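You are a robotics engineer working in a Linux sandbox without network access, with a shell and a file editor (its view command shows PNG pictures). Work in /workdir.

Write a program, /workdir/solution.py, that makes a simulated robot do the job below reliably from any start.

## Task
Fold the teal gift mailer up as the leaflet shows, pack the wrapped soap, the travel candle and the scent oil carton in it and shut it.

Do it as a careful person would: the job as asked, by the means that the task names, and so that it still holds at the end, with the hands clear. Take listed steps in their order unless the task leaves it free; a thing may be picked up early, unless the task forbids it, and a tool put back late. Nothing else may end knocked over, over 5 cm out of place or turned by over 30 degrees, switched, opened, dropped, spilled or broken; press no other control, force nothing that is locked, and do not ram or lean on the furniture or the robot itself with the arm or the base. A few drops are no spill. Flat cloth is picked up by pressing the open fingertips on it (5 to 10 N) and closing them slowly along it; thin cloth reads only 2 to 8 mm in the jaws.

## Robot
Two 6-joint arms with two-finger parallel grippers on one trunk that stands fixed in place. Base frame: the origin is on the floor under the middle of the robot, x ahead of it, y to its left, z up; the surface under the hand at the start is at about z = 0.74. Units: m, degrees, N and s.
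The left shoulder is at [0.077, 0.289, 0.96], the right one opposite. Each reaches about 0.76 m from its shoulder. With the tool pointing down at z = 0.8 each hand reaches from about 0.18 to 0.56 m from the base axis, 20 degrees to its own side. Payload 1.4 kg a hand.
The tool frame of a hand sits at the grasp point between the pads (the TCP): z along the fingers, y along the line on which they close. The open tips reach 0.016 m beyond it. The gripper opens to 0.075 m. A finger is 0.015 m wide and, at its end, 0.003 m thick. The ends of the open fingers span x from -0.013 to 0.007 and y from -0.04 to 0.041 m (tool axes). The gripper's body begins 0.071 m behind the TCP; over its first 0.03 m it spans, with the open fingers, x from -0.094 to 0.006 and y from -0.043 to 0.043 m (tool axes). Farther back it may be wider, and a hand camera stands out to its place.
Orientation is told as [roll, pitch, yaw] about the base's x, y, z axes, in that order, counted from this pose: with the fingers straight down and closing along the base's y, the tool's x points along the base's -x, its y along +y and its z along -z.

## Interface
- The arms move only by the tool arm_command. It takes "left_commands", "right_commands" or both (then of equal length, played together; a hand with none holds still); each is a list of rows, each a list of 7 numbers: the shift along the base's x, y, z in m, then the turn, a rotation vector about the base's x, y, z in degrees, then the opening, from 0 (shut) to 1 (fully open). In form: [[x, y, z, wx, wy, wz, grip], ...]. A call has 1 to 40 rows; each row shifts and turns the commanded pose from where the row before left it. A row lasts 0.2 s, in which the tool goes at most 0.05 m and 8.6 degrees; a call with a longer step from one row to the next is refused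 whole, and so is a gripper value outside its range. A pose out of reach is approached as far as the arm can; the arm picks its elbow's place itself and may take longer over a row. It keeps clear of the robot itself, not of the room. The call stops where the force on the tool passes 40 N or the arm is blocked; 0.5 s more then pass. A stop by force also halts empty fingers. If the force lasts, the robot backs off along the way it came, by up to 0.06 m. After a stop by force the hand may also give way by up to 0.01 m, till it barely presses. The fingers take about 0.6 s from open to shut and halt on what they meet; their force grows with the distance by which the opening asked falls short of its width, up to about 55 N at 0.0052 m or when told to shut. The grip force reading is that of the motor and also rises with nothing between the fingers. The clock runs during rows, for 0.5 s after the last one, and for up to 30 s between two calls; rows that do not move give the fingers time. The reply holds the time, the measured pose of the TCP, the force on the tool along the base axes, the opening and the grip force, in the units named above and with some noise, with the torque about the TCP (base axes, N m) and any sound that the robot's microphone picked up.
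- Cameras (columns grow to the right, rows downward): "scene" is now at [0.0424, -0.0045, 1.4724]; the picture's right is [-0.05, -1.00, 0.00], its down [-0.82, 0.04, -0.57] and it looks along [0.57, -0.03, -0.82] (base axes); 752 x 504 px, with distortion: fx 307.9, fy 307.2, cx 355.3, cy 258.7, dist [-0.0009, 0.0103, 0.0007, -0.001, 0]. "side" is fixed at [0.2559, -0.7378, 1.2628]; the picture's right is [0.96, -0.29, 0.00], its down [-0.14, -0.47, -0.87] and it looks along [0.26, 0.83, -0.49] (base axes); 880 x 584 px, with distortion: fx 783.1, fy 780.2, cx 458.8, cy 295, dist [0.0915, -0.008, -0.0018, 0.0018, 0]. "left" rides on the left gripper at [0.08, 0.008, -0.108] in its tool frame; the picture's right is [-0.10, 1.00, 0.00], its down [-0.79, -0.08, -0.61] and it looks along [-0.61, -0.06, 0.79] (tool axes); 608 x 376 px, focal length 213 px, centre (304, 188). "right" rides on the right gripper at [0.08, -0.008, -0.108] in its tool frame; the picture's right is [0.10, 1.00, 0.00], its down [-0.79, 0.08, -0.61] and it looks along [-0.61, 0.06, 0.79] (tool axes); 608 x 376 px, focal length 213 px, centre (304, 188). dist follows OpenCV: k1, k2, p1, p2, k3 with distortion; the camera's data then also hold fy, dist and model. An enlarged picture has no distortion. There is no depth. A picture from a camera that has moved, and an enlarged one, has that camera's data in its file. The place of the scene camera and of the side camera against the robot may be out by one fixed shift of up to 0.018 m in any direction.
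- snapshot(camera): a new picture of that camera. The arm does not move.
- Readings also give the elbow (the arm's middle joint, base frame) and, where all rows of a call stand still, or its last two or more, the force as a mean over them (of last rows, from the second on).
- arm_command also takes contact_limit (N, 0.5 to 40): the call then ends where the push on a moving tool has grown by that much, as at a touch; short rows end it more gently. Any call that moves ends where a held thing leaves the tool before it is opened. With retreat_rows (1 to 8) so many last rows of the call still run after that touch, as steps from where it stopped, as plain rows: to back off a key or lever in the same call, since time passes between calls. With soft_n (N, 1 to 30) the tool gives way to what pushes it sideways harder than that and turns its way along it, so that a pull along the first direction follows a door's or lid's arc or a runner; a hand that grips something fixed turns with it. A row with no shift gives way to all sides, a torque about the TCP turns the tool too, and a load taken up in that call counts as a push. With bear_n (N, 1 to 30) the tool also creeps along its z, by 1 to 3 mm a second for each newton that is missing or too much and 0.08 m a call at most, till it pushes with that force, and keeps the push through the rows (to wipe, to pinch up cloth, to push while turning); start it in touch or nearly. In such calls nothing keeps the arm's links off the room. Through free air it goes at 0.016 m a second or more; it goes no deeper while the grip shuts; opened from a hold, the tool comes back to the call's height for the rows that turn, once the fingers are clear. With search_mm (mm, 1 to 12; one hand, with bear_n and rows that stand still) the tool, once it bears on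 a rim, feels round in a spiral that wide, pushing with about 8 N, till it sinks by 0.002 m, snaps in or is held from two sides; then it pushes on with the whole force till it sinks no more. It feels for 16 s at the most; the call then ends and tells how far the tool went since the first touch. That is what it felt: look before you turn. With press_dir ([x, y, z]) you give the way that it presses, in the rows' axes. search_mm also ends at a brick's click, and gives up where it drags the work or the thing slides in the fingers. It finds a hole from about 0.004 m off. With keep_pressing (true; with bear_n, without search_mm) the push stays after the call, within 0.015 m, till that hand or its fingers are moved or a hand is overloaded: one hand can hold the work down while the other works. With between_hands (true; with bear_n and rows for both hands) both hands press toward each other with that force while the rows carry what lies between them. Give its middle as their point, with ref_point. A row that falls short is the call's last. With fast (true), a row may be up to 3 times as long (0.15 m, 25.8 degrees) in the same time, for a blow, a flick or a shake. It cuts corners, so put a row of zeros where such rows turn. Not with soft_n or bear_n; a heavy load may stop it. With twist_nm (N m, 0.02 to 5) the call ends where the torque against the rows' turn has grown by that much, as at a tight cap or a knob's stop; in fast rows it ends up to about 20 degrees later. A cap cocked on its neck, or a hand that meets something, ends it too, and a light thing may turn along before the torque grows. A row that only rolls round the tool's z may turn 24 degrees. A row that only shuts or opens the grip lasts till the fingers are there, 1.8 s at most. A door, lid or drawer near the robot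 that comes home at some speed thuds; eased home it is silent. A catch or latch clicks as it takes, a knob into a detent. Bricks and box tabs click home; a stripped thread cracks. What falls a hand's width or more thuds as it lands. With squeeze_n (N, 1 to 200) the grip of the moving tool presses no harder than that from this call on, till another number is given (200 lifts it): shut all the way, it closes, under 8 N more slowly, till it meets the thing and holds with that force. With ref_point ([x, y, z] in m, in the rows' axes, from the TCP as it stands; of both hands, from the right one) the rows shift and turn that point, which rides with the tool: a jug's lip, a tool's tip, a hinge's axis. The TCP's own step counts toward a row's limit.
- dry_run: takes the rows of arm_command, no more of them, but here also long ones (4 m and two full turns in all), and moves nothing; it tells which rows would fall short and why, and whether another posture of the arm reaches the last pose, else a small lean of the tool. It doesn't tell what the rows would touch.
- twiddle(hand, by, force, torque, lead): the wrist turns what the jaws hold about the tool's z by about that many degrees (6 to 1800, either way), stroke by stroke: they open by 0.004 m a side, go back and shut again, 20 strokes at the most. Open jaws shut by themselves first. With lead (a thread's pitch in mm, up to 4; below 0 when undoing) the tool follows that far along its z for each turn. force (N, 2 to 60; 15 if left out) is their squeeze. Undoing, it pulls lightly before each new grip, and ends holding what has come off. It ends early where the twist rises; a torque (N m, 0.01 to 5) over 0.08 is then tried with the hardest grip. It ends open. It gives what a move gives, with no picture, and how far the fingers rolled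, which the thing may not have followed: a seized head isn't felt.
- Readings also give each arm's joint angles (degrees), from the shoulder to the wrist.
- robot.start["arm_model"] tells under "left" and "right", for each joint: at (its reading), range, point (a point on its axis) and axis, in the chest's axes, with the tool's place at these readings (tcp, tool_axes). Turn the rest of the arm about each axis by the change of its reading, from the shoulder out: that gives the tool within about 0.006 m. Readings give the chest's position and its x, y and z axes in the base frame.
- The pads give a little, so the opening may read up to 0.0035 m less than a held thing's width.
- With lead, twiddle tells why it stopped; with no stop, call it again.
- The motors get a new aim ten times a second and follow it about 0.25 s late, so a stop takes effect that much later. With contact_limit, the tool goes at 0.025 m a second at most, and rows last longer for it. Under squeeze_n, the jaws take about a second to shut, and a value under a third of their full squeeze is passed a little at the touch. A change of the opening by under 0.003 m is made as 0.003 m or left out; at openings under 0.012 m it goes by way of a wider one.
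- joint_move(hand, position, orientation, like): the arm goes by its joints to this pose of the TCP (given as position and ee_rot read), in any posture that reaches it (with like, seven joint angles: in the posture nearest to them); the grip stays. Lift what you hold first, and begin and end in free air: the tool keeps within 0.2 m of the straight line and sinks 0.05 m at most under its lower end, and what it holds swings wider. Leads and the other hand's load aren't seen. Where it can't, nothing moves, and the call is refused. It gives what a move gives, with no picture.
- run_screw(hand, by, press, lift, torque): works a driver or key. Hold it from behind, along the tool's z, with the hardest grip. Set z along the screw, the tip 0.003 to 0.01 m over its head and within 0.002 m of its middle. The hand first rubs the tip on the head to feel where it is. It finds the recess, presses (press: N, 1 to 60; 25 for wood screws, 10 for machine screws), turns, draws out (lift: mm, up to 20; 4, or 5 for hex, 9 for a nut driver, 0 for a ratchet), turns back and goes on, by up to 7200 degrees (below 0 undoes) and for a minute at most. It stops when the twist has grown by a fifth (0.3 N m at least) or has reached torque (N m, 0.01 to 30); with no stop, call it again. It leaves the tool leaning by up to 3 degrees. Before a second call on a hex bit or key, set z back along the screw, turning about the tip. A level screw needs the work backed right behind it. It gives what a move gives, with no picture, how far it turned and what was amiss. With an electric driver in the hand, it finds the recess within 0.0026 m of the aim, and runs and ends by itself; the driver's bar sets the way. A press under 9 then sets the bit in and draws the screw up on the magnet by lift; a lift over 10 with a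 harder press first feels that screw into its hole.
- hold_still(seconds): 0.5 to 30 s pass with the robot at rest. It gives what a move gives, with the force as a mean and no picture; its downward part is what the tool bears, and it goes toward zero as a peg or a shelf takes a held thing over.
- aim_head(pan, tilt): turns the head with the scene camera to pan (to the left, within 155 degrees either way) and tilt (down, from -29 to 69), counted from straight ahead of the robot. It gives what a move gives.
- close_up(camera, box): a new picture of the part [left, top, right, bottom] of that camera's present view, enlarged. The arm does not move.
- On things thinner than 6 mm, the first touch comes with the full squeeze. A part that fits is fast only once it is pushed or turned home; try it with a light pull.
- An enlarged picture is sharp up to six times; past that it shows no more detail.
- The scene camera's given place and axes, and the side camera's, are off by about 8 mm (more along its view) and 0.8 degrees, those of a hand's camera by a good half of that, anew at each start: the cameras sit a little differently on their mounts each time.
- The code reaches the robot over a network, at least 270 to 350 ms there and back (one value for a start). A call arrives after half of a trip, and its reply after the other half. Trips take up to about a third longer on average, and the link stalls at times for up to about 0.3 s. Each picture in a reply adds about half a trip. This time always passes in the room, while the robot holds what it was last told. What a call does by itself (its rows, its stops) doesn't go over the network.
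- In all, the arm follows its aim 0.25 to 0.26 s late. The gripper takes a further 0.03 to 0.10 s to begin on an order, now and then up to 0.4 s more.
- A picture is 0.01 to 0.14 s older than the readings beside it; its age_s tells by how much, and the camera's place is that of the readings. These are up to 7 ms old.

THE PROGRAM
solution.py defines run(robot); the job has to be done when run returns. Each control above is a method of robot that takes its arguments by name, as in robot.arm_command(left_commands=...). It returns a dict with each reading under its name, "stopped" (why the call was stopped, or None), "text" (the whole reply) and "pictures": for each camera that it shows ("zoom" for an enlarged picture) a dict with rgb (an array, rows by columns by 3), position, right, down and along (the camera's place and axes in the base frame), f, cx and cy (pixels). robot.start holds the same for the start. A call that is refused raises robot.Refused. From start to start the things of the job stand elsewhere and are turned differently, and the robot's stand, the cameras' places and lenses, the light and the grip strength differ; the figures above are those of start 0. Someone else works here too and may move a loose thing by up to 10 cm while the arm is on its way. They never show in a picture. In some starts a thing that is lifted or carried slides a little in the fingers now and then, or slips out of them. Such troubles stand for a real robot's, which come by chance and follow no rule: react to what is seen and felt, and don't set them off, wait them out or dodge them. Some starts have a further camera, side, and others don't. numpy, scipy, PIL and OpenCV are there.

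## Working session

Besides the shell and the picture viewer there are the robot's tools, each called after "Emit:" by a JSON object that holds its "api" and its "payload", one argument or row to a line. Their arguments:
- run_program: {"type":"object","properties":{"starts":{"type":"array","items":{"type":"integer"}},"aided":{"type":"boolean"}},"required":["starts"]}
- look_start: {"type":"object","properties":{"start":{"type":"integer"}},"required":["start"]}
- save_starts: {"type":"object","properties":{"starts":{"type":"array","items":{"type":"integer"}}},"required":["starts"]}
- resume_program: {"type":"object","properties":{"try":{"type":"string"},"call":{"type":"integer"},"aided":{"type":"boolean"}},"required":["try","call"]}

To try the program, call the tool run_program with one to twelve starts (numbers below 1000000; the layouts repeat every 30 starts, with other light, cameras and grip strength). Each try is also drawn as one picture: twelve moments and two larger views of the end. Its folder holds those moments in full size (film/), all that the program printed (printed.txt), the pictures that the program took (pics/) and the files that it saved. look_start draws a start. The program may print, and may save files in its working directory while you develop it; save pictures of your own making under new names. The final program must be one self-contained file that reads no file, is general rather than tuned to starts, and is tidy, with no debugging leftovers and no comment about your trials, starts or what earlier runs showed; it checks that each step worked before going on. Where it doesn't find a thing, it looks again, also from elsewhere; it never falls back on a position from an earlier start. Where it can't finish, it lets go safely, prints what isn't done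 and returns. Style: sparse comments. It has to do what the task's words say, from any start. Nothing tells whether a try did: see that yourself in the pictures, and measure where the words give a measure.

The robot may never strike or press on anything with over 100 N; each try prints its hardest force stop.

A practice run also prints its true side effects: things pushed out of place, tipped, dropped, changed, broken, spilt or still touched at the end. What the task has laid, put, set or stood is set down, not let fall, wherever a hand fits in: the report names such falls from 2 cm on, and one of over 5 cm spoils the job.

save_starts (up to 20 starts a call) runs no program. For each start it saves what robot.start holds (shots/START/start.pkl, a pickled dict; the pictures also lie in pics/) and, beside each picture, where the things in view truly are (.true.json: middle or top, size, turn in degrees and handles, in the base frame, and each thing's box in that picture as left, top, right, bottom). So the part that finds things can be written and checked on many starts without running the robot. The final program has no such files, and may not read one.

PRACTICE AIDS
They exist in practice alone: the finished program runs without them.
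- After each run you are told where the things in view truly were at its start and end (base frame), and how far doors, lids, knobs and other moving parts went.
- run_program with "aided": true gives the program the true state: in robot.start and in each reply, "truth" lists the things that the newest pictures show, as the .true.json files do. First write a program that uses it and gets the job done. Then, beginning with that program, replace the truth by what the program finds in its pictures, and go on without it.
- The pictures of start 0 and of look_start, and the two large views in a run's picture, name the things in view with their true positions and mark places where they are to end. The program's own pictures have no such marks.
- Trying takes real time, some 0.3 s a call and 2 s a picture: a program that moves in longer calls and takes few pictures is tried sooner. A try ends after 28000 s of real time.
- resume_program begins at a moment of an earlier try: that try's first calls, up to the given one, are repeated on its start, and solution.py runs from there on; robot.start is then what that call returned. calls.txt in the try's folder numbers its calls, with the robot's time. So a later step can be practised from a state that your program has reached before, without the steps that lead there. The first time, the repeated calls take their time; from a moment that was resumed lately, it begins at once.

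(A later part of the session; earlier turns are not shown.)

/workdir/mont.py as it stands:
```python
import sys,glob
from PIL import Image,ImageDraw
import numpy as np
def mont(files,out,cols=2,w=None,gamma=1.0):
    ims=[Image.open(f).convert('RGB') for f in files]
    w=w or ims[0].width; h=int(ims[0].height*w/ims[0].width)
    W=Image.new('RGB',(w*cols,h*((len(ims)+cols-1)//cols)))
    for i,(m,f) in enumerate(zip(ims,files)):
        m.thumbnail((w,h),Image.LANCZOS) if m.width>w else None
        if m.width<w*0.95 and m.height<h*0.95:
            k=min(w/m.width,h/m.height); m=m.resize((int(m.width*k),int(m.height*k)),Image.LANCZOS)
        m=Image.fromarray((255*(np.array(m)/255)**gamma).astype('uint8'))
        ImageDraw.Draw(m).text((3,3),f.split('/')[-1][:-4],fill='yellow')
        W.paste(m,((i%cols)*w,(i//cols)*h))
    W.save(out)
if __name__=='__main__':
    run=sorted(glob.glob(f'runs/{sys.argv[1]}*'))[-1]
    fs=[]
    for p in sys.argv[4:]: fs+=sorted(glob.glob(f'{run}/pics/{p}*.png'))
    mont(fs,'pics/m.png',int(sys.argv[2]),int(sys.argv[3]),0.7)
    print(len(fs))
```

```bash
cd /workdir && cat src/d.py
```

```text
# ---------------------------------------------------------------- pictures

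MAP_CORNER, CELL = vec(-300, -700), 4
RIM = 3.5  # how thick a cut edge of the card looks


class View:
    """A picture with its camera."""

    def __init__(self, picture):
        self.rgb = picture['rgb'].astype('float32')
        self.rot = Rotation.from_matrix(np.c_[picture['right'], picture['down'], picture['along']]).as_matrix()
        self.eye = 1e3 * np.array(picture['position'])
        self.f, self.centre = picture['f'], vec(picture['cx'], picture['cy'])
        self.size = vec(*self.rgb.shape[1::-1])
        red, green, blue = self.colours = cv2.GaussianBlur(self.rgb, (0, 0), 0.8).transpose(2, 0, 1)
        wood = (red > green) & (green > 1.1 * blue) & (red > np.percentile(red, 70))
        # This mix of colours is zero both on the table and on the card's dark cut edges.
        self.card = green - red * (np.median(green[wood] / red[wood]) if wood.sum() > 100 else 0.82)
        shaded = self.card > 0.38 * green + 2
        self.teal = (shaded | ((green + blue) / 2 - red > 0.2 * green + 3)) & (green > 0.8 * blue)

    def tint(self):
        """Red over green, green over blue and brightness: as logarithms, and against those of the table."""
        red, green, blue = self.colours + 2
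        tint = np.log(np.stack([red / green, green / blue, green], -1))
        wood = (red > green) & (green > 1.1 * blue) & (red < 250)
        return tint - np.median(tint[wood & (red >= np.median(red[wood]))], 0) if wood.any() else tint

    def rays(self, pixels):
        """A point on the line of sight of each pixel."""
        return self.eye + np.c_[pixels - self.centre, np.full(len(pixels), self.f)] @ self.rot.T

    def project(self, points):
        seen = (points - self.eye) @ self.rot
        return self.centre + self.f * seen[..., :2] / np.maximum(seen[..., 2:], 1e-3)

    def shows(self, pixels, border=3):
        return ((pixels > border) & (pixels < self.size - 1 - border)).all(-1)

    def from_above(self, image, height=TABLE):
        """An image in this view as a map of a level plane: rows run along x, columns along y."""
        x, y = np.meshgrid(*(np.arange(a, a + 1400, CELL) for a in MAP_CORNER), indexing='ij')
        grid = self.project(np.stack([x, y, np.full(x.shape, height)], -1)).astype('float32')
        return cv2.remap(image.astype('float32'), grid, None, cv2.INTER_LINEAR)

    def onto(self, points, height=TABLE):
        """Where on a level plane these points seem to be."""
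        return self.eye + (points - self.eye) * (height - self.eye[2]) / (points[..., 2:] - self.eye[2])


def filled(polygons, size):
    image = np.zeros(size, 'uint8')
    for corners in polygons:
        cv2.fillPoly(image, [np.round(16 * corners).astype('int32')], 1, shift=4)
    return image


def silhouette(mailer, view):
    return filled([view.project(c) for c in mailer.corners() if ((c - view.eye) @ view.rot[:, 2]).min() > 15],
                  view.teal.shape)


def sample(image, pixels, order=1):
    return map_coordinates(image, [pixels[..., 1], pixels[..., 0]], order=order, mode='nearest')


def first_hits(frames, eye, points):
    """For the rays from the eye through the points: how far along (1 at the point) each panel is met."""
    hits = np.full((len(PANELS), len(points)), np.inf)
    for row, (name, panel) in zip(hits, PANELS.items()):
        rot, shift = frames[name]
        origin, rays = (eye - shift) @ rot, (points - eye) @ rot
        share = (CARD / 2 - origin[2]) / np.where(abs(rays[:, 2]) < 1e-9, 1e-9, rays[:, 2])
        inside = ((origin[:2] + share[:, None] * rays[:, :2]) @ panel.normals.T < panel.limits).all(1)
        row[inside & (share > 0)] = share[inside & (share > 0)]
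    return hits


def outline_marks(mailer, view):
    """Points on those panel edges that should show, with the direction off the card in the picture."""
    frames, order = mailer.frames(), list(PANELS)
    points, outs, faces, cuts, owners = [], [], [], [], []
    for name in mailer.exposed():
        (rot, shift), marks = frames[name], PANELS[name].marks
        middle = marks[:, :3] @ rot.T + shift
        face = np.sign((view.eye - middle) @ rot[:, 2])[:, None] * rot[:, 2]
        points.append(middle + face * CARD / 2)
        outs.append(marks[:, 3:6] @ rot.T)
        faces.append(face)
        cuts.append(marks[:, 6] > 0)
        owners.append(np.full(len(marks), order.index(name)))
    points, outs, faces, cuts, owners = map(np.concatenate, (points, outs, faces, cuts, owners))
    pixels = view.project(points)
    along = view.project(points + 0.1 * np.cross(faces, outs)) - pixels
    normals = along[:, ::-1] * [1, -1] / (np.linalg.norm(along, axis=1)[:, None] + 1e-12)
    spread = ((view.project(points + 0.1 * outs) - pixels) * normals).sum(1) * 10
    normals *= np.sign(spread)[:, None]
    far = points - RIM * faces
    rim = cuts & (((view.project(far) - pixels) * normals).sum(1) > 0.85)
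    depth = (points - view.eye) @ view.rot[:, 2]
    hidden = first_hits(frames, view.eye, points)
    hidden[owners, np.arange(len(points))] = np.inf
    seen = view.shows(pixels) & (depth > 30) & (hidden.min(0) > 1 - 1 / np.maximum(depth, 1))
    aside = normals @ view.rot.T[:2] * np.maximum(2.5, 2 * depth / view.f)[:, None]
    before, beyond, behind = np.isfinite(first_hits(
        frames, view.eye, np.vstack([points - aside, points + aside, far + aside]))).any(0).reshape(3, -1)
    # The card's colour ends at the table, and on both sides of the brown rim of a cut edge.
    near = seen & ((abs(spread) * depth / view.f > 0.12) & (rim | ~beyond) | rim & before)
    behind &= seen & rim
    points, normals = np.vstack([points[near], far[behind]]), np.vstack([normals[near], -normals[behind]])
    return points, view.project(points), normals, np.r_[owners[near], owners[behind]]


def edge_strength(view, pixels, normals, offsets):
    """How sharply the card ends at each offset (in pixels, half a pixel apart) from each mark."""
    steps = np.arange(offsets[0] - 1.5, offsets[-1] + 1.1, 0.5)
    places = pixels[:, None] + steps[:, None] * normals[:, None]
    card = sample(view.card, places)
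    return (card[:, 1:-4] - card[:, 5:]) / (abs(card[:, :-5]) + 15) * sample(view.teal, places[:, :-5], 0), card


def match_edges(view, pixels, normals, reach):
    """For each mark, how far off the card's edge is found, and whether it is found at all."""
    offsets = np.arange(-reach - 0.5, reach + 0.6, 0.5)
    strength, card = edge_strength(view, pixels, normals, offsets)
    drop = (card[:, 1:-4] - card[:, 5:]) * (strength > 0.1)
    best = np.argmax(drop * np.exp(-0.4 * (offsets / reach) ** 2), 1)
    found = (best > 0) & (best < len(offsets) - 1)
    rows, best = np.arange(len(best)), np.clip(best, 1, len(offsets) - 2)
    a, b, c = (drop[rows, best + k] for k in (-1, 0, 1))
    fine = np.clip(0.5 * (a - c) / np.minimum(a - 2 * b + c, -1e-6), -1, 1)
    return offsets[best] + 0.5 * fine, found & (strength[rows, best] > 0.14)


def fit_edges(mailer, view, reaches, camera=None, place=None, creases=None):
    """Draw the model onto the card's edges. The arguments give the leeway of the camera (degrees, mm),
    of the mailer's place and of the creases. Returns the share and the number of marks that fit."""
    creases, order = creases or {}, list(PANELS)
    leeway = np.r_[np.repeat(camera or (), 3), place or (), list(creases.values())]
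    moved = np.zeros(len(leeway))
    for reach in reaches:
        points, pixels, normals, owners = outline_marks(mailer, view)
        if len(points) < 10:
            return 0.0, 0
        misses, found = match_edges(view, pixels, normals, reach)
        seen = (points - view.eye) @ view.rot
        pull = np.c_[normals, -(normals * seen[:, :2]).sum(1) / seen[:, 2]] * view.f / seen[:, 2:] @ view.rot.T
        columns, frames = [], mailer.frames()
        if camera:
            columns += [*-np.radians(np.cross(points - view.eye, pull)).T, *-pull.T]
        if place:
            columns += [*pull.T[:2], np.radians(np.cross(points - mailer.at(0, 0, 0), pull)[:, 2])]
        for name in creases:
            (rot, shift), panel = frames[name], PANELS[name]
            lever = np.cross(points - (rot @ panel.crease + shift), pull) @ rot @ panel.axis
            columns.append(np.radians(lever) * np.isin(owners, [order.index(n) for n in carried_by(name)]))
        jacobian, step = np.array(columns).T, np.zeros(len(leeway))
        prior = (max(0.7, reach / 3) / leeway) ** 2
        for _ in range(5):
            weights = found / (1 + ((misses - jacobian @ step) / max(0.6, reach / 5)) ** 2)
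            step = np.linalg.solve(jacobian.T @ (jacobian * weights[:, None]) + np.diag(prior),
                                   jacobian.T @ (weights * misses) - prior * moved)
        good = found & (abs(misses - jacobian @ step) < 1.2)
        moved += step
        if camera:
            view.rot, view.eye, step = from_rotvec(step[:3]) @ view.rot, view.eye + step[3:6], step[6:]
        if place:
            mailer.place, step = mailer.place + step[:3], step[3:]
        for name, change in zip(creases, step):
            mailer.angles[name] = min(mailer.angles[name] + change, MOST.get(name, 130))
    return good.mean(), int(good.sum())


def agreement(mailer, view):
    """How well the model explains a picture, and which panels have edges that are not where they should be."""
    _, pixels, normals, owners = outline_marks(mailer, view)
    misses, found = match_edges(view, pixels, normals, 2)
    good = found & (abs(misses) < 1.5)
    area = (silhouette(mailer, view) != view.teal).sum() * (np.linalg.norm(mailer.at(0, 0, 0) - view.eye) / view.f) ** 2
    amiss = [name for i, name in enumerate(PANELS) if good[owners == i].sum() < max(
        0.6 * (owners == i).sum(), 5 * (name[0] in ('wing', 'front ear', 'back ear')))]
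    return good.sum() - 0.5 * (~good).sum() - area / 40, amiss


def read_creases(mailer, view, creases):
    """Fit the mailer's place and creases to a picture, searching for panels that are not where expected."""
    def settled(start, reaches, names):
        fit_edges(start, view, reaches, place=(3, 3, 1.5), creases={name: 8 for name in names})
        return start

    def merit(m):
        return agreement(m, view)[0] - sum(min(abs(m.angles[n] - expected[n]), 60) for n in creases) / 10

    expected, shifted = mailer.angles, find_mailer(view, mailer, range(-9, 10, 3), 45)[0]
    mailer = max((settled(m.folded({}), [14, 9, 5, 3, 2], creases) for m in (mailer, shifted)), key=merit)
    for name in creases:
        group = [n for n in carried_by(name) if n in creases]
        if set(agreement(mailer, view)[1]) & set(carried_by(name)):
            starts = [{name: angle} for angle in range(-30 * (len(group) == 1), MOST.get(name, 121), 12)]
            if name[0] == 'outer':
                starts += [{(n, name[1]): k * angle for n, angle in ROLL.items()} for k in np.arange(0, 1.01, 0.1)]
            mailer = max([mailer] + [settled(mailer.folded(s), [14, 7, 3], group) for s in starts], key=merit)
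    return settled(mailer, [4, 2, 2], creases)


def read_lid(mailer, view):
    """The angles of lid and tuck flap in a hand's picture from aside."""
    def settled(lid, tuck):
        shape, seen = mailer.folded({'lid': lid, 'tuck': tuck}), copy.copy(view)
        creases = {'lid': 3, 'tuck': 8} if tuck < 80 else {'lid': 3}
        fit_edges(shape, seen, [10, 8, 5, 3, 2], camera=(0.7, 3), creases=creases)
        return agreement(shape, seen)[0], shape.angles['lid'], shape.angles['tuck']

    starts = [(90, 88), (84, 92), (77, 99), (70, 107)] + [(lid, 60) for lid in range(6, 75, 8)]
    return max(settled(*start) for start in starts)[1:]


def find_mailer(view, mailer, turns, reach):
    """The rough place of the mailer in its present shape, and how well that shape fits there."""
    teal, best = view.from_above(view.teal), (-1, None)
    cells = MAP_CORNER + CELL * (np.indices(np.array(teal.shape) - 160).transpose(1, 2, 0) + 80)
    near = (np.linalg.norm(cells - mailer.place[:2], axis=2) < reach).astype('uint8')
    for change in turns:
        turned = Mailer(mailer.place + change * EZ, mailer.angles)
        outlines = [(view.onto(c) - turned.at(0, 0, 0))[:, 1::-1] / CELL + 80 for c in turned.corners()]
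        shape = filled(outlines, (161, 161))
        weights = ((2.0 * shape - cv2.dilate(shape, np.ones((11, 11)))) / shape.sum()).astype('float32')
        _, score, _, (column, row) = cv2.minMaxLoc(cv2.matchTemplate(teal, weights, cv2.TM_CCORR), near)
        best = max(best, (score, (*cells[row, column], wrap(turned.place[2]))))
    return Mailer(best[1], mailer.angles), best[0]


class Table:
    """Where the table's front edge is, and how much bare table there is around each point."""

    def __init__(self, view, mailer):
        rgb = cv2.GaussianBlur(view.from_above(view.rgb), (0, 0), 0.7) + 1
        own = cv2.dilate(view.from_above(silhouette(mailer, view)), np.ones((5, 5))) > 0.1
        near = cv2.dilate(own.astype('uint8'), np.ones((41, 41))) > 0
        ratio = np.log(rgb / np.median(rgb[near & ~own & (rgb[..., 0] > 1.35 * rgb[..., 2])], 0))
        bare = own | (np.ptp(ratio, axis=2) < 0.22) & (ratio.mean(2) > -0.5)
        bare = cv2.morphologyEx(bare.astype('uint8'), cv2.MORPH_CLOSE, np.ones((3, 3)))
        row, column = ((mailer.place[:2] - MAP_CORNER) / CELL).astype(int)
        edge = row - np.argmax(bare[row::-1, max(0, column - 70):column + 50].mean(1) < 0.45)
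        bare[:edge + 7] = 1
        self.edge = MAP_CORNER[0] + CELL * edge
        self.room = CELL * cv2.distanceTransform(bare, cv2.DIST_L2, 5)

    def clearance(self, points):
        return sample(self.room, (points[:, 1::-1] - MAP_CORNER[::-1]) / CELL).min()


def slide_onto_card(mailer, view, reach=60):
    """Turn a camera that is some degrees out till the model roughly covers the card in its picture."""
    shape = silhouette(mailer, view)
    lit = view.rgb.max(2) > 0.4 * np.percentile(view.rgb, 80)
    evidence = np.pad(np.where(view.teal, 1, -1.0 * lit).astype('float32'), reach)
    spot = cv2.minMaxLoc(cv2.matchTemplate(evidence, shape.astype('float32') - 0.5, cv2.TM_CCORR))[3]
    right, down = np.degrees((vec(*spot) - reach) / view.f)
    view.rot = view.rot @ from_rotvec([down, -right, 0])


def find_fingertip(rgb, pixel, reach=26):
    """The top of the dark finger whose tip is expected near this pixel."""
    left, top = np.round(pixel - reach).astype(int)
    patch = cv2.resize(rgb[top:top + 2 * reach + 12, left:left + 2 * reach].max(2), None, fx=4, fy=4)
    dark = patch < (np.percentile(patch[-40:], 8) + np.median(patch[:40])) / 2
    count, labels, stats, _ = cv2.connectedComponentsWithStats(dark.astype('uint8'))
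    if count < 2:
        return None
    rows, columns = np.nonzero(labels == 1 + np.argmax(stats[1:, 4]))
    near = rows < rows.min() + 6
    if rows.min() == 0 or np.ptp(columns[near]) > 40:
        return None
    return vec(left, top) + (vec(columns[near].mean(), rows.min() - 0.5) + 0.5) / 4 - 0.5
```

```bash
cd /workdir; cat s.py; cat rec.py; cat off.py | head -60
```

```text
import sys,glob,re
for d in sorted(glob.glob(f'runs/{sys.argv[1]}*')):
    L=open(d+'/printed.txt').read().splitlines(); out=[]
    for l in L:
        if l.startswith('=='): w=l.split(); out.append(f'{w[1]}@{w[3]}')
        elif 'HALTED' in l: out.append('['+l.strip()[7:70]+']')
        elif l.startswith(('Not done','The mailer','END','GIVEUP','Trace')) or 'Error' in l: out.append('\n   '+l[:170])
        elif l.startswith('   posture'): out.append('<p'+l.split()[-1]+'>')
    print(d[5:],' '.join(out),'t=',(re.findall(r't=(\d+)',' '.join(L)) or [0])[-1])
from off import *
VERBOSE[0]=0
def record(j,fn,below=10,smin=12,every=1):
    """Run fn with ideal hands; print margin, panel gaps and hand gap for the waypoints."""
    h=j.hands; cur={s:j.home(s) for s in SIDES}; log=[]
    def move(paths,**k):
        for s,p in paths.items():
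            for w in (p if isinstance(p,list) else [p]):
                for f in (0.5,1):
                    t,r=between((cur[s].tip,cur[s].rot),(w.tip,w.rot),f); log.append((s,w.but(tip=t,rot=r),cur[-s],f))
                cur[s]=w; h.gaps[s]=w.gap
    h.move=move; h.pose=lambda s:(cur[s].tip,cur[s].rot); h.tip=lambda s:cur[s].tip; h.trim=lambda s:0; h.gap=lambda s:9.0; j.untouched=False
    m=j.mailer.folded({}); fn()
    worst=min((round(h.arms[s].margin(w)),i) for i,(s,w,o,f) in enumerate(log) if f==1)
    gaps={}
    for i,(s,w,o,f) in enumerate(log):
        for k,v in panel_gaps(w,m,below,smin).items(): gaps[NAME[s][0]+k]=min(gaps.get(NAME[s][0]+k,(99,)),(*v,i))
    hg=min((round(hand_gap(w,o)),i) for i,(s,w,o,f) in enumerate(log[::2]))
    print('  margin',worst,'hands',hg,'of',len(log),gaps)
    return log
BOX={**locked(LEFT),**locked(RIGHT),'front':89,'back':90}
import glob
for f in sorted(glob.glob('/workdir/src/?.py'))+['/workdir/src/dev.py']: exec(open(f).read())
class R0: pass
def job(place=(403,180,7),start=0,cls=None):
    r=R0(); r.start=pickle.load(open(f'/workdir/shots/{start}/start.pkl','rb')); r.truth={}
    j=(cls or Job)(r); j.mailer=Mailer(place); return j
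def low(w): return round(cloud(w)[-(cloud(w)-w.tip)@w.rot[:,2]>20][:,2].min()-TABLE)
PL=((406,188,8),(430,240,5),(400,280,5),(400,90,5))
def depth(w,m,name,sign=1):
    R,t=m.frames()[name]; p=PANELS[name]; L=(cloud(w)-t)@R; ins=(L[:,:2]@p.normals.T-p.limits).max(1)<0
    z=L[ins,2] if sign>0 else CARD-L[ins,2]
    z=z[z<40]
    return round(float(z.max())) if len(z) else -99
def review(j,side,fn,angles,state,name,places=PL,below=6):
    """fn(m,angle)->(mailer, Way)"""
    for a in angles:
        mg=[]
        for p in places:
            j.mailer=Mailer(p).folded(state); mm,w=fn(j.mailer,a); mg.append(round(j.hands.arms[side].margin(w)))
        g=panel_gaps(w,mm,below,12); g.pop(short(name),None)
        print(f'   {a}: {mg} low {low(w)} in {depth(w,mm,name)}',g)
def search(j,sides,fn,angles,state,backs,asides,rolls,places=PL,top=4,ignore=()):
    """fn(m,side,angle,rot)->(mailer,name,Way)"""
    for a in angles:
        res=[]
        for b in backs:
            for s in asides:
                for r in rolls:
                    side=sides[0]; m=Mailer(places[0]).folded(state); mm,name,w=fn(m,side,a,m.rot@posture(b,side*s,side*r))
                    g=panel_gaps(w,mm,20,14); [g.pop(short(n),None) for n in (name,*ignore)]
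                    cl=min([v[0] for v in g.values()]+[20,low(w)]); d=depth(w,mm,name)
                    if cl<1 or d>14: continue
                    mg=99
                    for side in sides:
                        for p in places:
                            if mg<0: break
                            m=Mailer(p).folded(state); w=fn(m,side,a,m.rot@posture(b,side*s,side*r))[2]; mg=min(mg,j.hands.arms[side].margin(w))
                    res.append((round(min(mg/1.5,cl,16-d)),(b,s,r),round(mg),round(cl),d))
        res.sort(key=lambda t:-t[0]); print(a,res[:top])
```

```bash
cd /workdir && cat pz.py tv3.py | head -70; cat ed.py; ls runs/087_start140 | head -80 | tr '\n' ' '; ls runs | tail -40 | tr '\n' ' '
```

```text
import sys,glob
from mont import mont
def zooms(run):
    calls=[int(l.split()[0]) for l in open(f'runs/{run}/calls.txt') if 'close_up' in l]
    return dict(zip(calls,sorted(glob.glob(f'runs/{run}/pics/*_zoom.png'))))
if __name__=='__main__':
    z=zooms(sys.argv[1]); print(list(z))
    if len(sys.argv)>2: mont([z[int(n)] for n in sys.argv[2:]],'pics/m1.png',3,480,0.7)
from off import *
import sys
for tag in sys.argv[1:]:
    res=pickle.load(open(f'/tmp/tv_{tag}.pkl','rb')); print('#',tag,len(res),'share',np.mean([r[1] for r in res]).round(3),'shut',np.round(sorted(r[1] for r in res if r[5]>80 and r[2])[:4],2))
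    n=Counter(); out=[]
    for f,sh,c,off,a,lid in res:
        if not c: continue
        bad={k:v for k,v in a.items() if abs(v[0]-v[1])>(9 if k[0] not in('top','inner') else 14) and not(lid>35 and k in('lid','tuck'))}
        for k,v in a.items(): n[short(k)]+=abs(v[0]-v[1])>5
        if bad: out.append(f[9:-4].replace('look_','')+' '+' '.join(f'{short(k)} {v[0]:.0f}!={v[1]:.0f}' for k,v in bad.items()))
    print({k:int(v) for k,v in n.items() if v}); print('; '.join(out))
def sub(f,a,b,n=1):
    s=open('/workdir/src/'+f).read(); assert s.count(a)>=1,(f,a); open('/workdir/src/'+f,'w').write(s.replace(a,b) if n==0 else s.replace(a,b,n))
def cut(f,a,b,new):
    s=open('/workdir/src/'+f).read(); i=s.index(a); k=s.index(b,i) if b else len(s); open('/workdir/src/'+f,'w').write(s[:i]+new+s[k:])
calls.txt ck_crease_lid1.pkl ck_end.pkl ck_fold_back1.pkl ck_fold_ears-1.pkl ck_fold_ears1.pkl ck_fold_ears2.pkl ck_fold_front1.pkl ck_fold_tuck1.pkl ck_fold_wing-1.pkl ck_fold_wing1.pkl ck_packscentoil1.pkl ck_packscentoil2.pkl ck_packtravelca1.pkl ck_packwrappeds1.pkl ck_pry_front1.pkl ck_pry_front2.pkl ck_pry_side-1.pkl ck_pry_side1.pkl ck_raise_back1.pkl ck_roll_side-1.pkl ck_roll_side1.pkl ck_slide1.pkl ck_square_walls1.pkl ck_tuck_in1.pkl film film.png goods_266.pkl goods_283.pkl goods_294.pkl goods_310.pkl goods_327.pkl hand_270.pkl hand_287.pkl hand_298.pkl hand_314.pkl look_033.pkl look_042.pkl look_050.pkl look_058.pkl look_066.pkl look_074.pkl look_089.pkl look_108.pkl look_126.pkl look_145.pkl look_158.pkl look_188.pkl look_210.pkl look_224.pkl look_256.pkl look_265.pkl look_282.pkl look_293.pkl look_309.pkl look_326.pkl look_344.pkl look_377.pkl look_403.pkl look_428.pkl look_432.pkl look_460.pkl look_464.pkl pics printed.txt solution.py 081_start85 082_start100 082_start105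 082_start107 082_start108 082_start110 082_start116 082_start117 082_start118 082_start119 082_start90 082_start91 082_start97 083_start117 084_start117 085_start110 086_start122 086_start124 086_start125 086_start126 086_start128 086_start132 086_start134 086_start136 086_start140 086_start143 086_start144 086_start145 087_start124 087_start125 087_start126 087_start128 087_start140 087_start143 087_start144 087_start145 088_start140 089_start126 090_start124 091_start145 
```

```bash
cd /workdir && cat src/i.py src/e.py
```

```text
# ---------------------------------------------------------------- packing

BOARD = 9.0


# Ranges of View.tint.
AMBER = (-0.2, 0.3, -3), (0.7, 4, 0.3)
WHITE = (-0.25, -0.42, 0), (-0.05, -0.17, 0.9)
SAGE = (-0.36, -0.28, -0.3), (-0.165, -0.05, 0.6)
PINK = (-0.05, -0.42, -0.4), (0.25, -0.16, 0.6)


class Good:
    """One of the goods: its size and colour, the grip it can take, its place in the box, and where it is now."""

    def __init__(self, name, size, colour, squeeze, slot, leans, label=None):
        self.name, self.size, self.colour = name, vec(*size), colour
        self.squeeze, self.slot, self.leans, self.label = squeeze, slot, leans, label
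        self.round = size[0] == size[1]
        self.foot, self.heading, self.doubted = None, 0.0, None

    def __repr__(self):
        return self.name

    def points(self, along, across, height=0.0):
        """A grid of points on the good, in shares of its size."""
        rot = turn(EZ, self.heading)
        return np.array([self.foot + rot @ (self.size * [x, y, height]) for x in along for y in across])

    def find(self, view, mailer):
        """Take the good's place from its label or its top in a picture; False if neither shows."""
        return (self.label and self.find_face(view, mailer, WHITE, self.label, self.label)
                or self.find_face(view, mailer, self.colour, *self.size[:2]))

    def find_face(self, view, mailer, colour, length, width):
        tint = view.tint()
        mask = cv2.morphologyEx(cv2.inRange(tint, *colour), cv2.MORPH_OPEN, np.ones((2, 2)))

        def measured(patch, floor=TABLE + BOARD):
            outline = view.onto(view.rays(patch[:, 0] - 0.5), floor + self.size[2])[:, :2].astype('float32')
            middle, (a, b), angle = cv2.minAreaRect(outline)
            hollow = max(0, 0.6 - cv2.contourArea(outline) / (a * b + 1))
            misfit = abs(min(a, b) - width) + 0.3 * abs(max(a, b) - length) + 50 * hollow
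            return misfit, vec(*middle, floor), angle + 90 * (a < b)

        patches = cv2.findContours(mask, cv2.RETR_EXTERNAL, cv2.CHAIN_APPROX_NONE)[0]
        patch = min(patches, key=lambda p: measured(p)[0], default=None)
        if patch is None or measured(patch)[0] > 3 + width / 6:
            return False
        _, self.foot, self.heading = measured(patch)
        around = view.project(self.points((-0.7, 0, 0.7), (-1, -0.8, 0.8, 1)))
        if (abs(mailer.local(self.foot)[:2]) < (54, 90)).all():
            _, self.foot, self.heading = measured(patch, TABLE + CARD)
        elif np.mean((sample(tint[..., 0], around) > -0.08) & (sample(tint[..., 1], around) > -0.14)) > 0.7:
            _, self.foot, self.heading = measured(patch, TABLE)
        return True

    def shows_in(self, view):
        """Whether both flanks of the good are where they should be, as the hand over it sees them."""
        low, high = self.colour
        mask = cv2.inRange(view.tint(), (*low[:2], low[2] - 0.15), high) > 0
        flanks = [self.points(np.linspace(-0.25, 0.25, 9), side * np.linspace(0.15, 0.35, 5), not self.round)
                  for side in SIDES]
        return all(sample(mask, view.project(flank), 0).mean() > 0.25 for flank in flanks)

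    def grasp(self, foot, heading, lean, tilt=0.0):
        """Jaws round the good, leaning back along its length and tilted across it."""
        rot = turn(EZ, heading) @ turn(EX, tilt) @ posture(lean)
        low = 4 + jut(rot, -EZ) + abs(rot[2, 1]) * self.size[1] / 2
        return Way(foot + turn(EZ, heading) @ vec(4 if self.round else -2, 0, low), rot)


def make_goods():
    return [Good('travel candle', (50, 50, 24), AMBER, 15, (17, 11.5), (39,), label=30),
            Good('wrapped soap', (72, 48, 21), SAGE, 15, (-5, -45.5), (31, 36)),
            Good('scent oil carton', (70, 24, 24), PINK, 7, (-5, 55), (31, 36))]


class Packer(Builder):
    def __init__(self, robot):
        super().__init__(robot)
        self.goods = make_goods()

    def packed(self, good):
        return good.foot is not None and (abs(self.mailer.local(good.foot)[:2]) < (45, 80)).all()

    def find_goods(self):
        """Look for the goods on the board's side of the table, then in the box, farther afield and from the hand."""
        def region(xs, ys):
            return self.enlarge([vec(x, y, TABLE) for x in xs for y in ys], 0)

        views = (lambda: region((270, 740), (-400, self.mailer.place[1] + 90)), lambda: self.last_look,
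                 lambda: region((150, 850), (-650, 0)), lambda: region((150, 850), (-100, 600)),
                 lambda: self.hand_view(RIGHT))
        missing = self.goods
        for take in views:
            view = take()
            missing = [good for good in missing if not good.find(view, self.mailer)]
            dev_found(self, view, missing)  # dev
            if not missing:
                return
        raise GiveUp(f'the {missing[0].name} is not to be seen')

    def best_grasp(self, good, foot, options):
        """Of these headings, leans and tilts, the one that takes the good at this place, and its margin."""
        arm, card = self.hands.arms[RIGHT], self.mailer.surface()

        def margin(option):
            way = good.grasp(foot, *option)
            return min(arm.margin(way, card), arm.margin(way.but(50 * EZ), card))

        best = first_fit(options, margin)
        return best, margin(best)

    def bearing(self, good):
        out = good.foot - self.hands.arms[RIGHT].points[0]
        return np.degrees(np.arctan2(out[1], out[0]))

    def any_heading(self, good):
        swings = (0, 30, -30, 60, -60, 90, -90)
        return [(self.bearing(good) + swing, lean, 0) for lean in good.leans for swing in swings]

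    def own_heading(self, good, leans, tilts=(0,)):
        return [(wrap(good.heading, 180) + flip, lean, tilt) for tilt in tilts for lean in leans for flip in (0, 180)]

    def detour(self, start, end):
        """How far out to the right the hand goes between two poses, so that its camera passes the lid."""
        arm, card = self.hands.arms[RIGHT], self.mailer.surface()

        def margin(shift):
            return min(arm.margin(Way(*between((start.tip, start.rot), (end.tip, end.rot), k)).but(shift), card)
                       for k in np.linspace(0, 1, 7))

        return first_fit([self.mailer.way(0, -out, 0) for out in (0, 30, 60, 90, 120)], margin)

    def pull_nearer(self, good):
        """Draw a good that is too far off to be grasped toward the robot, by its far top edge."""
        heading = self.bearing(good)
        if not good.round:
            heading += wrap(good.heading + 90 - heading, 180)
        along = turn(EZ, heading) @ EX
        options = self.any_heading(good) if good.round else self.own_heading(good, good.leans)
        distance = first_fit(range(30, 160, 20), lambda d: self.best_grasp(good, good.foot - d * along, options)[1] - 3)

        def ways(option):
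            depth, lean = option
            rot, beyond = turn(EZ, heading) @ posture(lean), (depth * sin(lean) + 9) / cos(lean)
            tip = good.foot + (good.size[1] / 2 + beyond + 5) * along + (good.size[2] - depth) * EZ
            hook = Way(tip, rot, good.size[0] / 2)
            return [hook.but(-(depth + 18) / cos(lean) * rot[:, 2]), hook, hook.but(-(distance + 6) * along)]

        hooks = [(depth, lean) for depth in (14, 11) for lean in (25, 33, 40, 46, 51)]
        above, hook, end = ways(self.easiest(RIGHT, hooks, ways))
        say('   pull', distance, heading)  # dev
        self.travel(RIGHT, above, height=60)
        self.hands.move({RIGHT: [hook, hook, end, end.but(8 * along), end.but(8 * along + 50 * EZ)]}, step=10)

    def make_reachable(self, good):
        """Turn a good that lies awkwardly with a more upright hand, or else draw it nearer."""
        (wanted, _, _), then = self.best_grasp(good, good.foot, self.any_heading(good))
        (heading, lean, _), now = self.best_grasp(good, good.foot, self.own_heading(good, (20, 8, -4, -12)))
        turned = good.grasp(good.foot, heading + wrap(wanted - heading, 180), lean)
        if min(then, now, self.hands.arms[RIGHT].margin(turned, self.mailer.surface())) < 3:
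            return self.pull_nearer(good)
        way = good.grasp(good.foot, heading, lean)
        say('   turn', heading, wanted, lean, now, then)  # dev
        self.pick(good, way)
        self.hands.move({RIGHT: [way.but(12 * EZ), turned.but(12 * EZ)]}, step=12)
        self.set_down(good, [turned], 60 * EZ)

    def holds(self, good):
        return abs(self.hands.gap(RIGHT) - good.size[1] + 1) < 5

    def pick(self, good, way, aside=0.0):
        hands = self.hands
        way = way.but(gap=min(FULL_GAP, good.size[1] + 30))
        self.travel(RIGHT, way.but(50 * EZ + aside), height=90)
        hands.move({RIGHT: way.but(50 * EZ)}, step=25, rest=1)
        seen_twice = good.doubted is not None and np.linalg.norm(good.doubted - good.foot) < 4
        dev_hand(self, good)  # dev
        if not seen_twice and not good.shows_in(self.hand_view(RIGHT)):
            good.doubted = good.foot
            raise Halted(f'the {good.name} has moved')
        hands.move({RIGHT: way}, step=12, rest=1)
        hands.move({RIGHT: way.but(gap=0)}, squeeze_n=good.squeeze, rest=8)
        say('  gripped', hands.gap(RIGHT), hands.state['right_finger_force'], way.tip - hands.tip(RIGHT))  # dev
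        if not self.holds(good):
            raise Halted(f'the {good.name} is not in the jaws')
        hands.carrying = True

    def set_down(self, good, path, away):
        hands, gap = self.hands, good.size[1] + 6
        hands.move({RIGHT: path + [path[-1].but(force=-1.5 * EZ)]}, step=8, rest=2)
        tr(self, f'set {hands.gap(RIGHT):.1f} {self.mailer.local(path[-1].tip)}', RIGHT)  # dev
        high = hands.tip(RIGHT)[2] - path[-1].tip[2]
        if high > 32:
            raise Halted(f'the {good.name} has caught on something')
        way, hands.carrying = Way(*hands.pose(RIGHT)) if high > 10 else path[-1], False
        hands.move({RIGHT: [way, way.but(gap=gap)]}, rest=3)
        hands.move({RIGHT: [way.but(shift, gap=gap) for shift in (25 * EZ, away)]}, step=15, squeeze_n=200)

    def pack(self, good):
        m, hands = self.mailer, self.hands
        options = self.any_heading(good) if good.round else self.own_heading(good, good.leans, (0, 5, -5, 9, -9))
        grasp, margin = self.best_grasp(good, good.foot, options)
        if margin < 3:
            return self.make_reachable(good)
        way, good.heading = good.grasp(good.foot, *grasp), grasp[0]
        tilt = 0 if good.round else 9 * np.sign(good.slot[1])
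        slot, middle = vec(*good.slot, CARD), self.goods[0]
        if self.packed(middle):
            slot[1] += np.clip(m.local(middle.foot)[1] - middle.slot[1], -4, 4)
        goal = self.easiest(RIGHT, [good.grasp(m.at(*slot), m.place[2], lean, tilt) for lean in good.leans],
                            lambda w: [w, w.but(68 * EZ)])
        inward = m.way(-5, -0.8 * tilt, 0)
        beside = goal.but(m.way(-25, -175 - slot[1], 42))
        aside = self.detour(way.but(36 * EZ), beside)
        carry = [way.but(36 * EZ), way.but(36 * EZ + aside), beside.but(aside), beside]
        self.pick(good, way, aside)
        try:
            hands.move({RIGHT: carry}, step=22)
            self.confirm()
            hands.move({RIGHT: [beside.but(26 * EZ), goal.but(68 * EZ + inward)]}, step=22, rest=2)
            hands.trim(RIGHT)
            self.confirm()
            if not self.holds(good):
                raise Halted(f'the {good.name} has slipped')
            self.set_down(good, [goal.but(32 * EZ + inward), goal.but(28 * EZ), goal], m.way(-15, 0, 80))
        except Halted:
            if hands.carrying and self.holds(good):
                here = Way(*hands.pose(RIGHT))
                back = [here.but((goal.tip[2] + 70 - here.tip[2]) * EZ), beside.but(26 * EZ)]
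                hands.move({RIGHT: back + carry[::-1]}, step=22)
                self.set_down(good, [way], 60 * EZ)
                hands.move({RIGHT: way.but(60 * EZ + aside, gap=hands.gaps[RIGHT])})
            raise

# ---------------------------------------------------------------- calibration

FINGER_CORNER = vec(6.5, 2.0, 16) - TIP  # the corner of a finger that its camera sees uppermost


class Sighting:
    """One picture of the flat blank from a hand, with the arm's readings."""

    def __init__(self, picture, q, reading, gap):
        self.view, self.q, self.gap = View(picture), q, gap
        tip, rot = reading
        self.lens = rot.T @ self.view.rot, (self.view.eye - tip) @ rot

    def mount(self, arm):
        return self.lens[0] @ from_rotvec(arm.lens_turn), self.lens[1] + arm.lens_shift

    def expected(self, arm):
        (tip, rot, _, _), (lens_rot, lens_at) = arm.true(self.q), self.mount(arm)
        return rot @ lens_rot, tip + rot @ lens_at

    def fingertip(self, arm, sign):
        lens_rot, lens_at = self.mount(arm)
        seen = (FINGER_CORNER * [1, sign, 1] + sign * self.gap / 2 * EY - lens_at) @ lens_rot
        return self.view.centre + self.view.f * seen[:2] / seen[2]

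    def misfit(self, arm):
        rot, eye = self.expected(arm)
        tip_in_camera = -self.lens[1] @ self.lens[0]
        return np.r_[to_rotvec(self.view.rot @ rot.T) / 0.15,
                     (self.view.eye - eye + (self.view.rot - rot) @ tip_in_camera) / 0.7]


def fit_arm(arm, sightings, fingertips=()):
    """Joint offsets, base shift and camera mount that explain the pictures. Returns the misfit of each."""
    leeway = np.r_[1.5, 0.7, 0.7, 3, 3, 3, [15] * 3, [0.5] * 3, [5] * 3]

    def misfits(x):
        arm.offsets, arm.shift, arm.lens_turn, arm.lens_shift = np.split(x * leeway, [6, 9, 12])
        return np.concatenate([s.misfit(arm) for s in sightings] + [x] + [
            (s.fingertip(arm, sign) - pixel) / 0.3 for s, sign, pixel in fingertips])

    x = np.r_[arm.offsets, arm.shift, arm.lens_turn, arm.lens_shift] / leeway
    for tolerance in (1e3, 10, 3, 3):
        errors = misfits(x)
        jacobian = np.array([(misfits(x + 1e-4 * e) - errors) / 1e-4 for e in np.eye(len(x))]).T
        weights = (1 + (errors / tolerance) ** 2) ** -0.5
        x = x - np.linalg.lstsq(jacobian * weights[:, None], errors * weights, rcond=None)[0]
    misfits(x)
    return [abs(s.misfit(arm)).max() for s in sightings]


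def find_fingertips(arm, sightings):
    found = []
    for signs, group in (((0,), [s for s in sightings if s.gap < 3]), (SIDES, [s for s in sightings if s.gap > 70])):
        if len(group) > 1:
            rgb = np.max([s.view.rgb for s in group], 0)
            found += [(group[0], sign, find_fingertip(rgb, group[0].fingertip(arm, sign))) for sign in signs]
    return [f for f in found if f[2] is not None]


def locate_camera(arm, sighting, mailer, rough):
    """Find the hand's camera against the blank; False if the picture does not tell."""
    view = sighting.view
    view.rot, view.eye = sighting.expected(arm)
    if rough:
        slide_onto_card(mailer, view)
    share, count = fit_edges(mailer, view, [20, 20, 16, 12, 8, 6, 4, 3, 2, 2], camera=(3, 15))
    return share > 0.4 and count > 90
```

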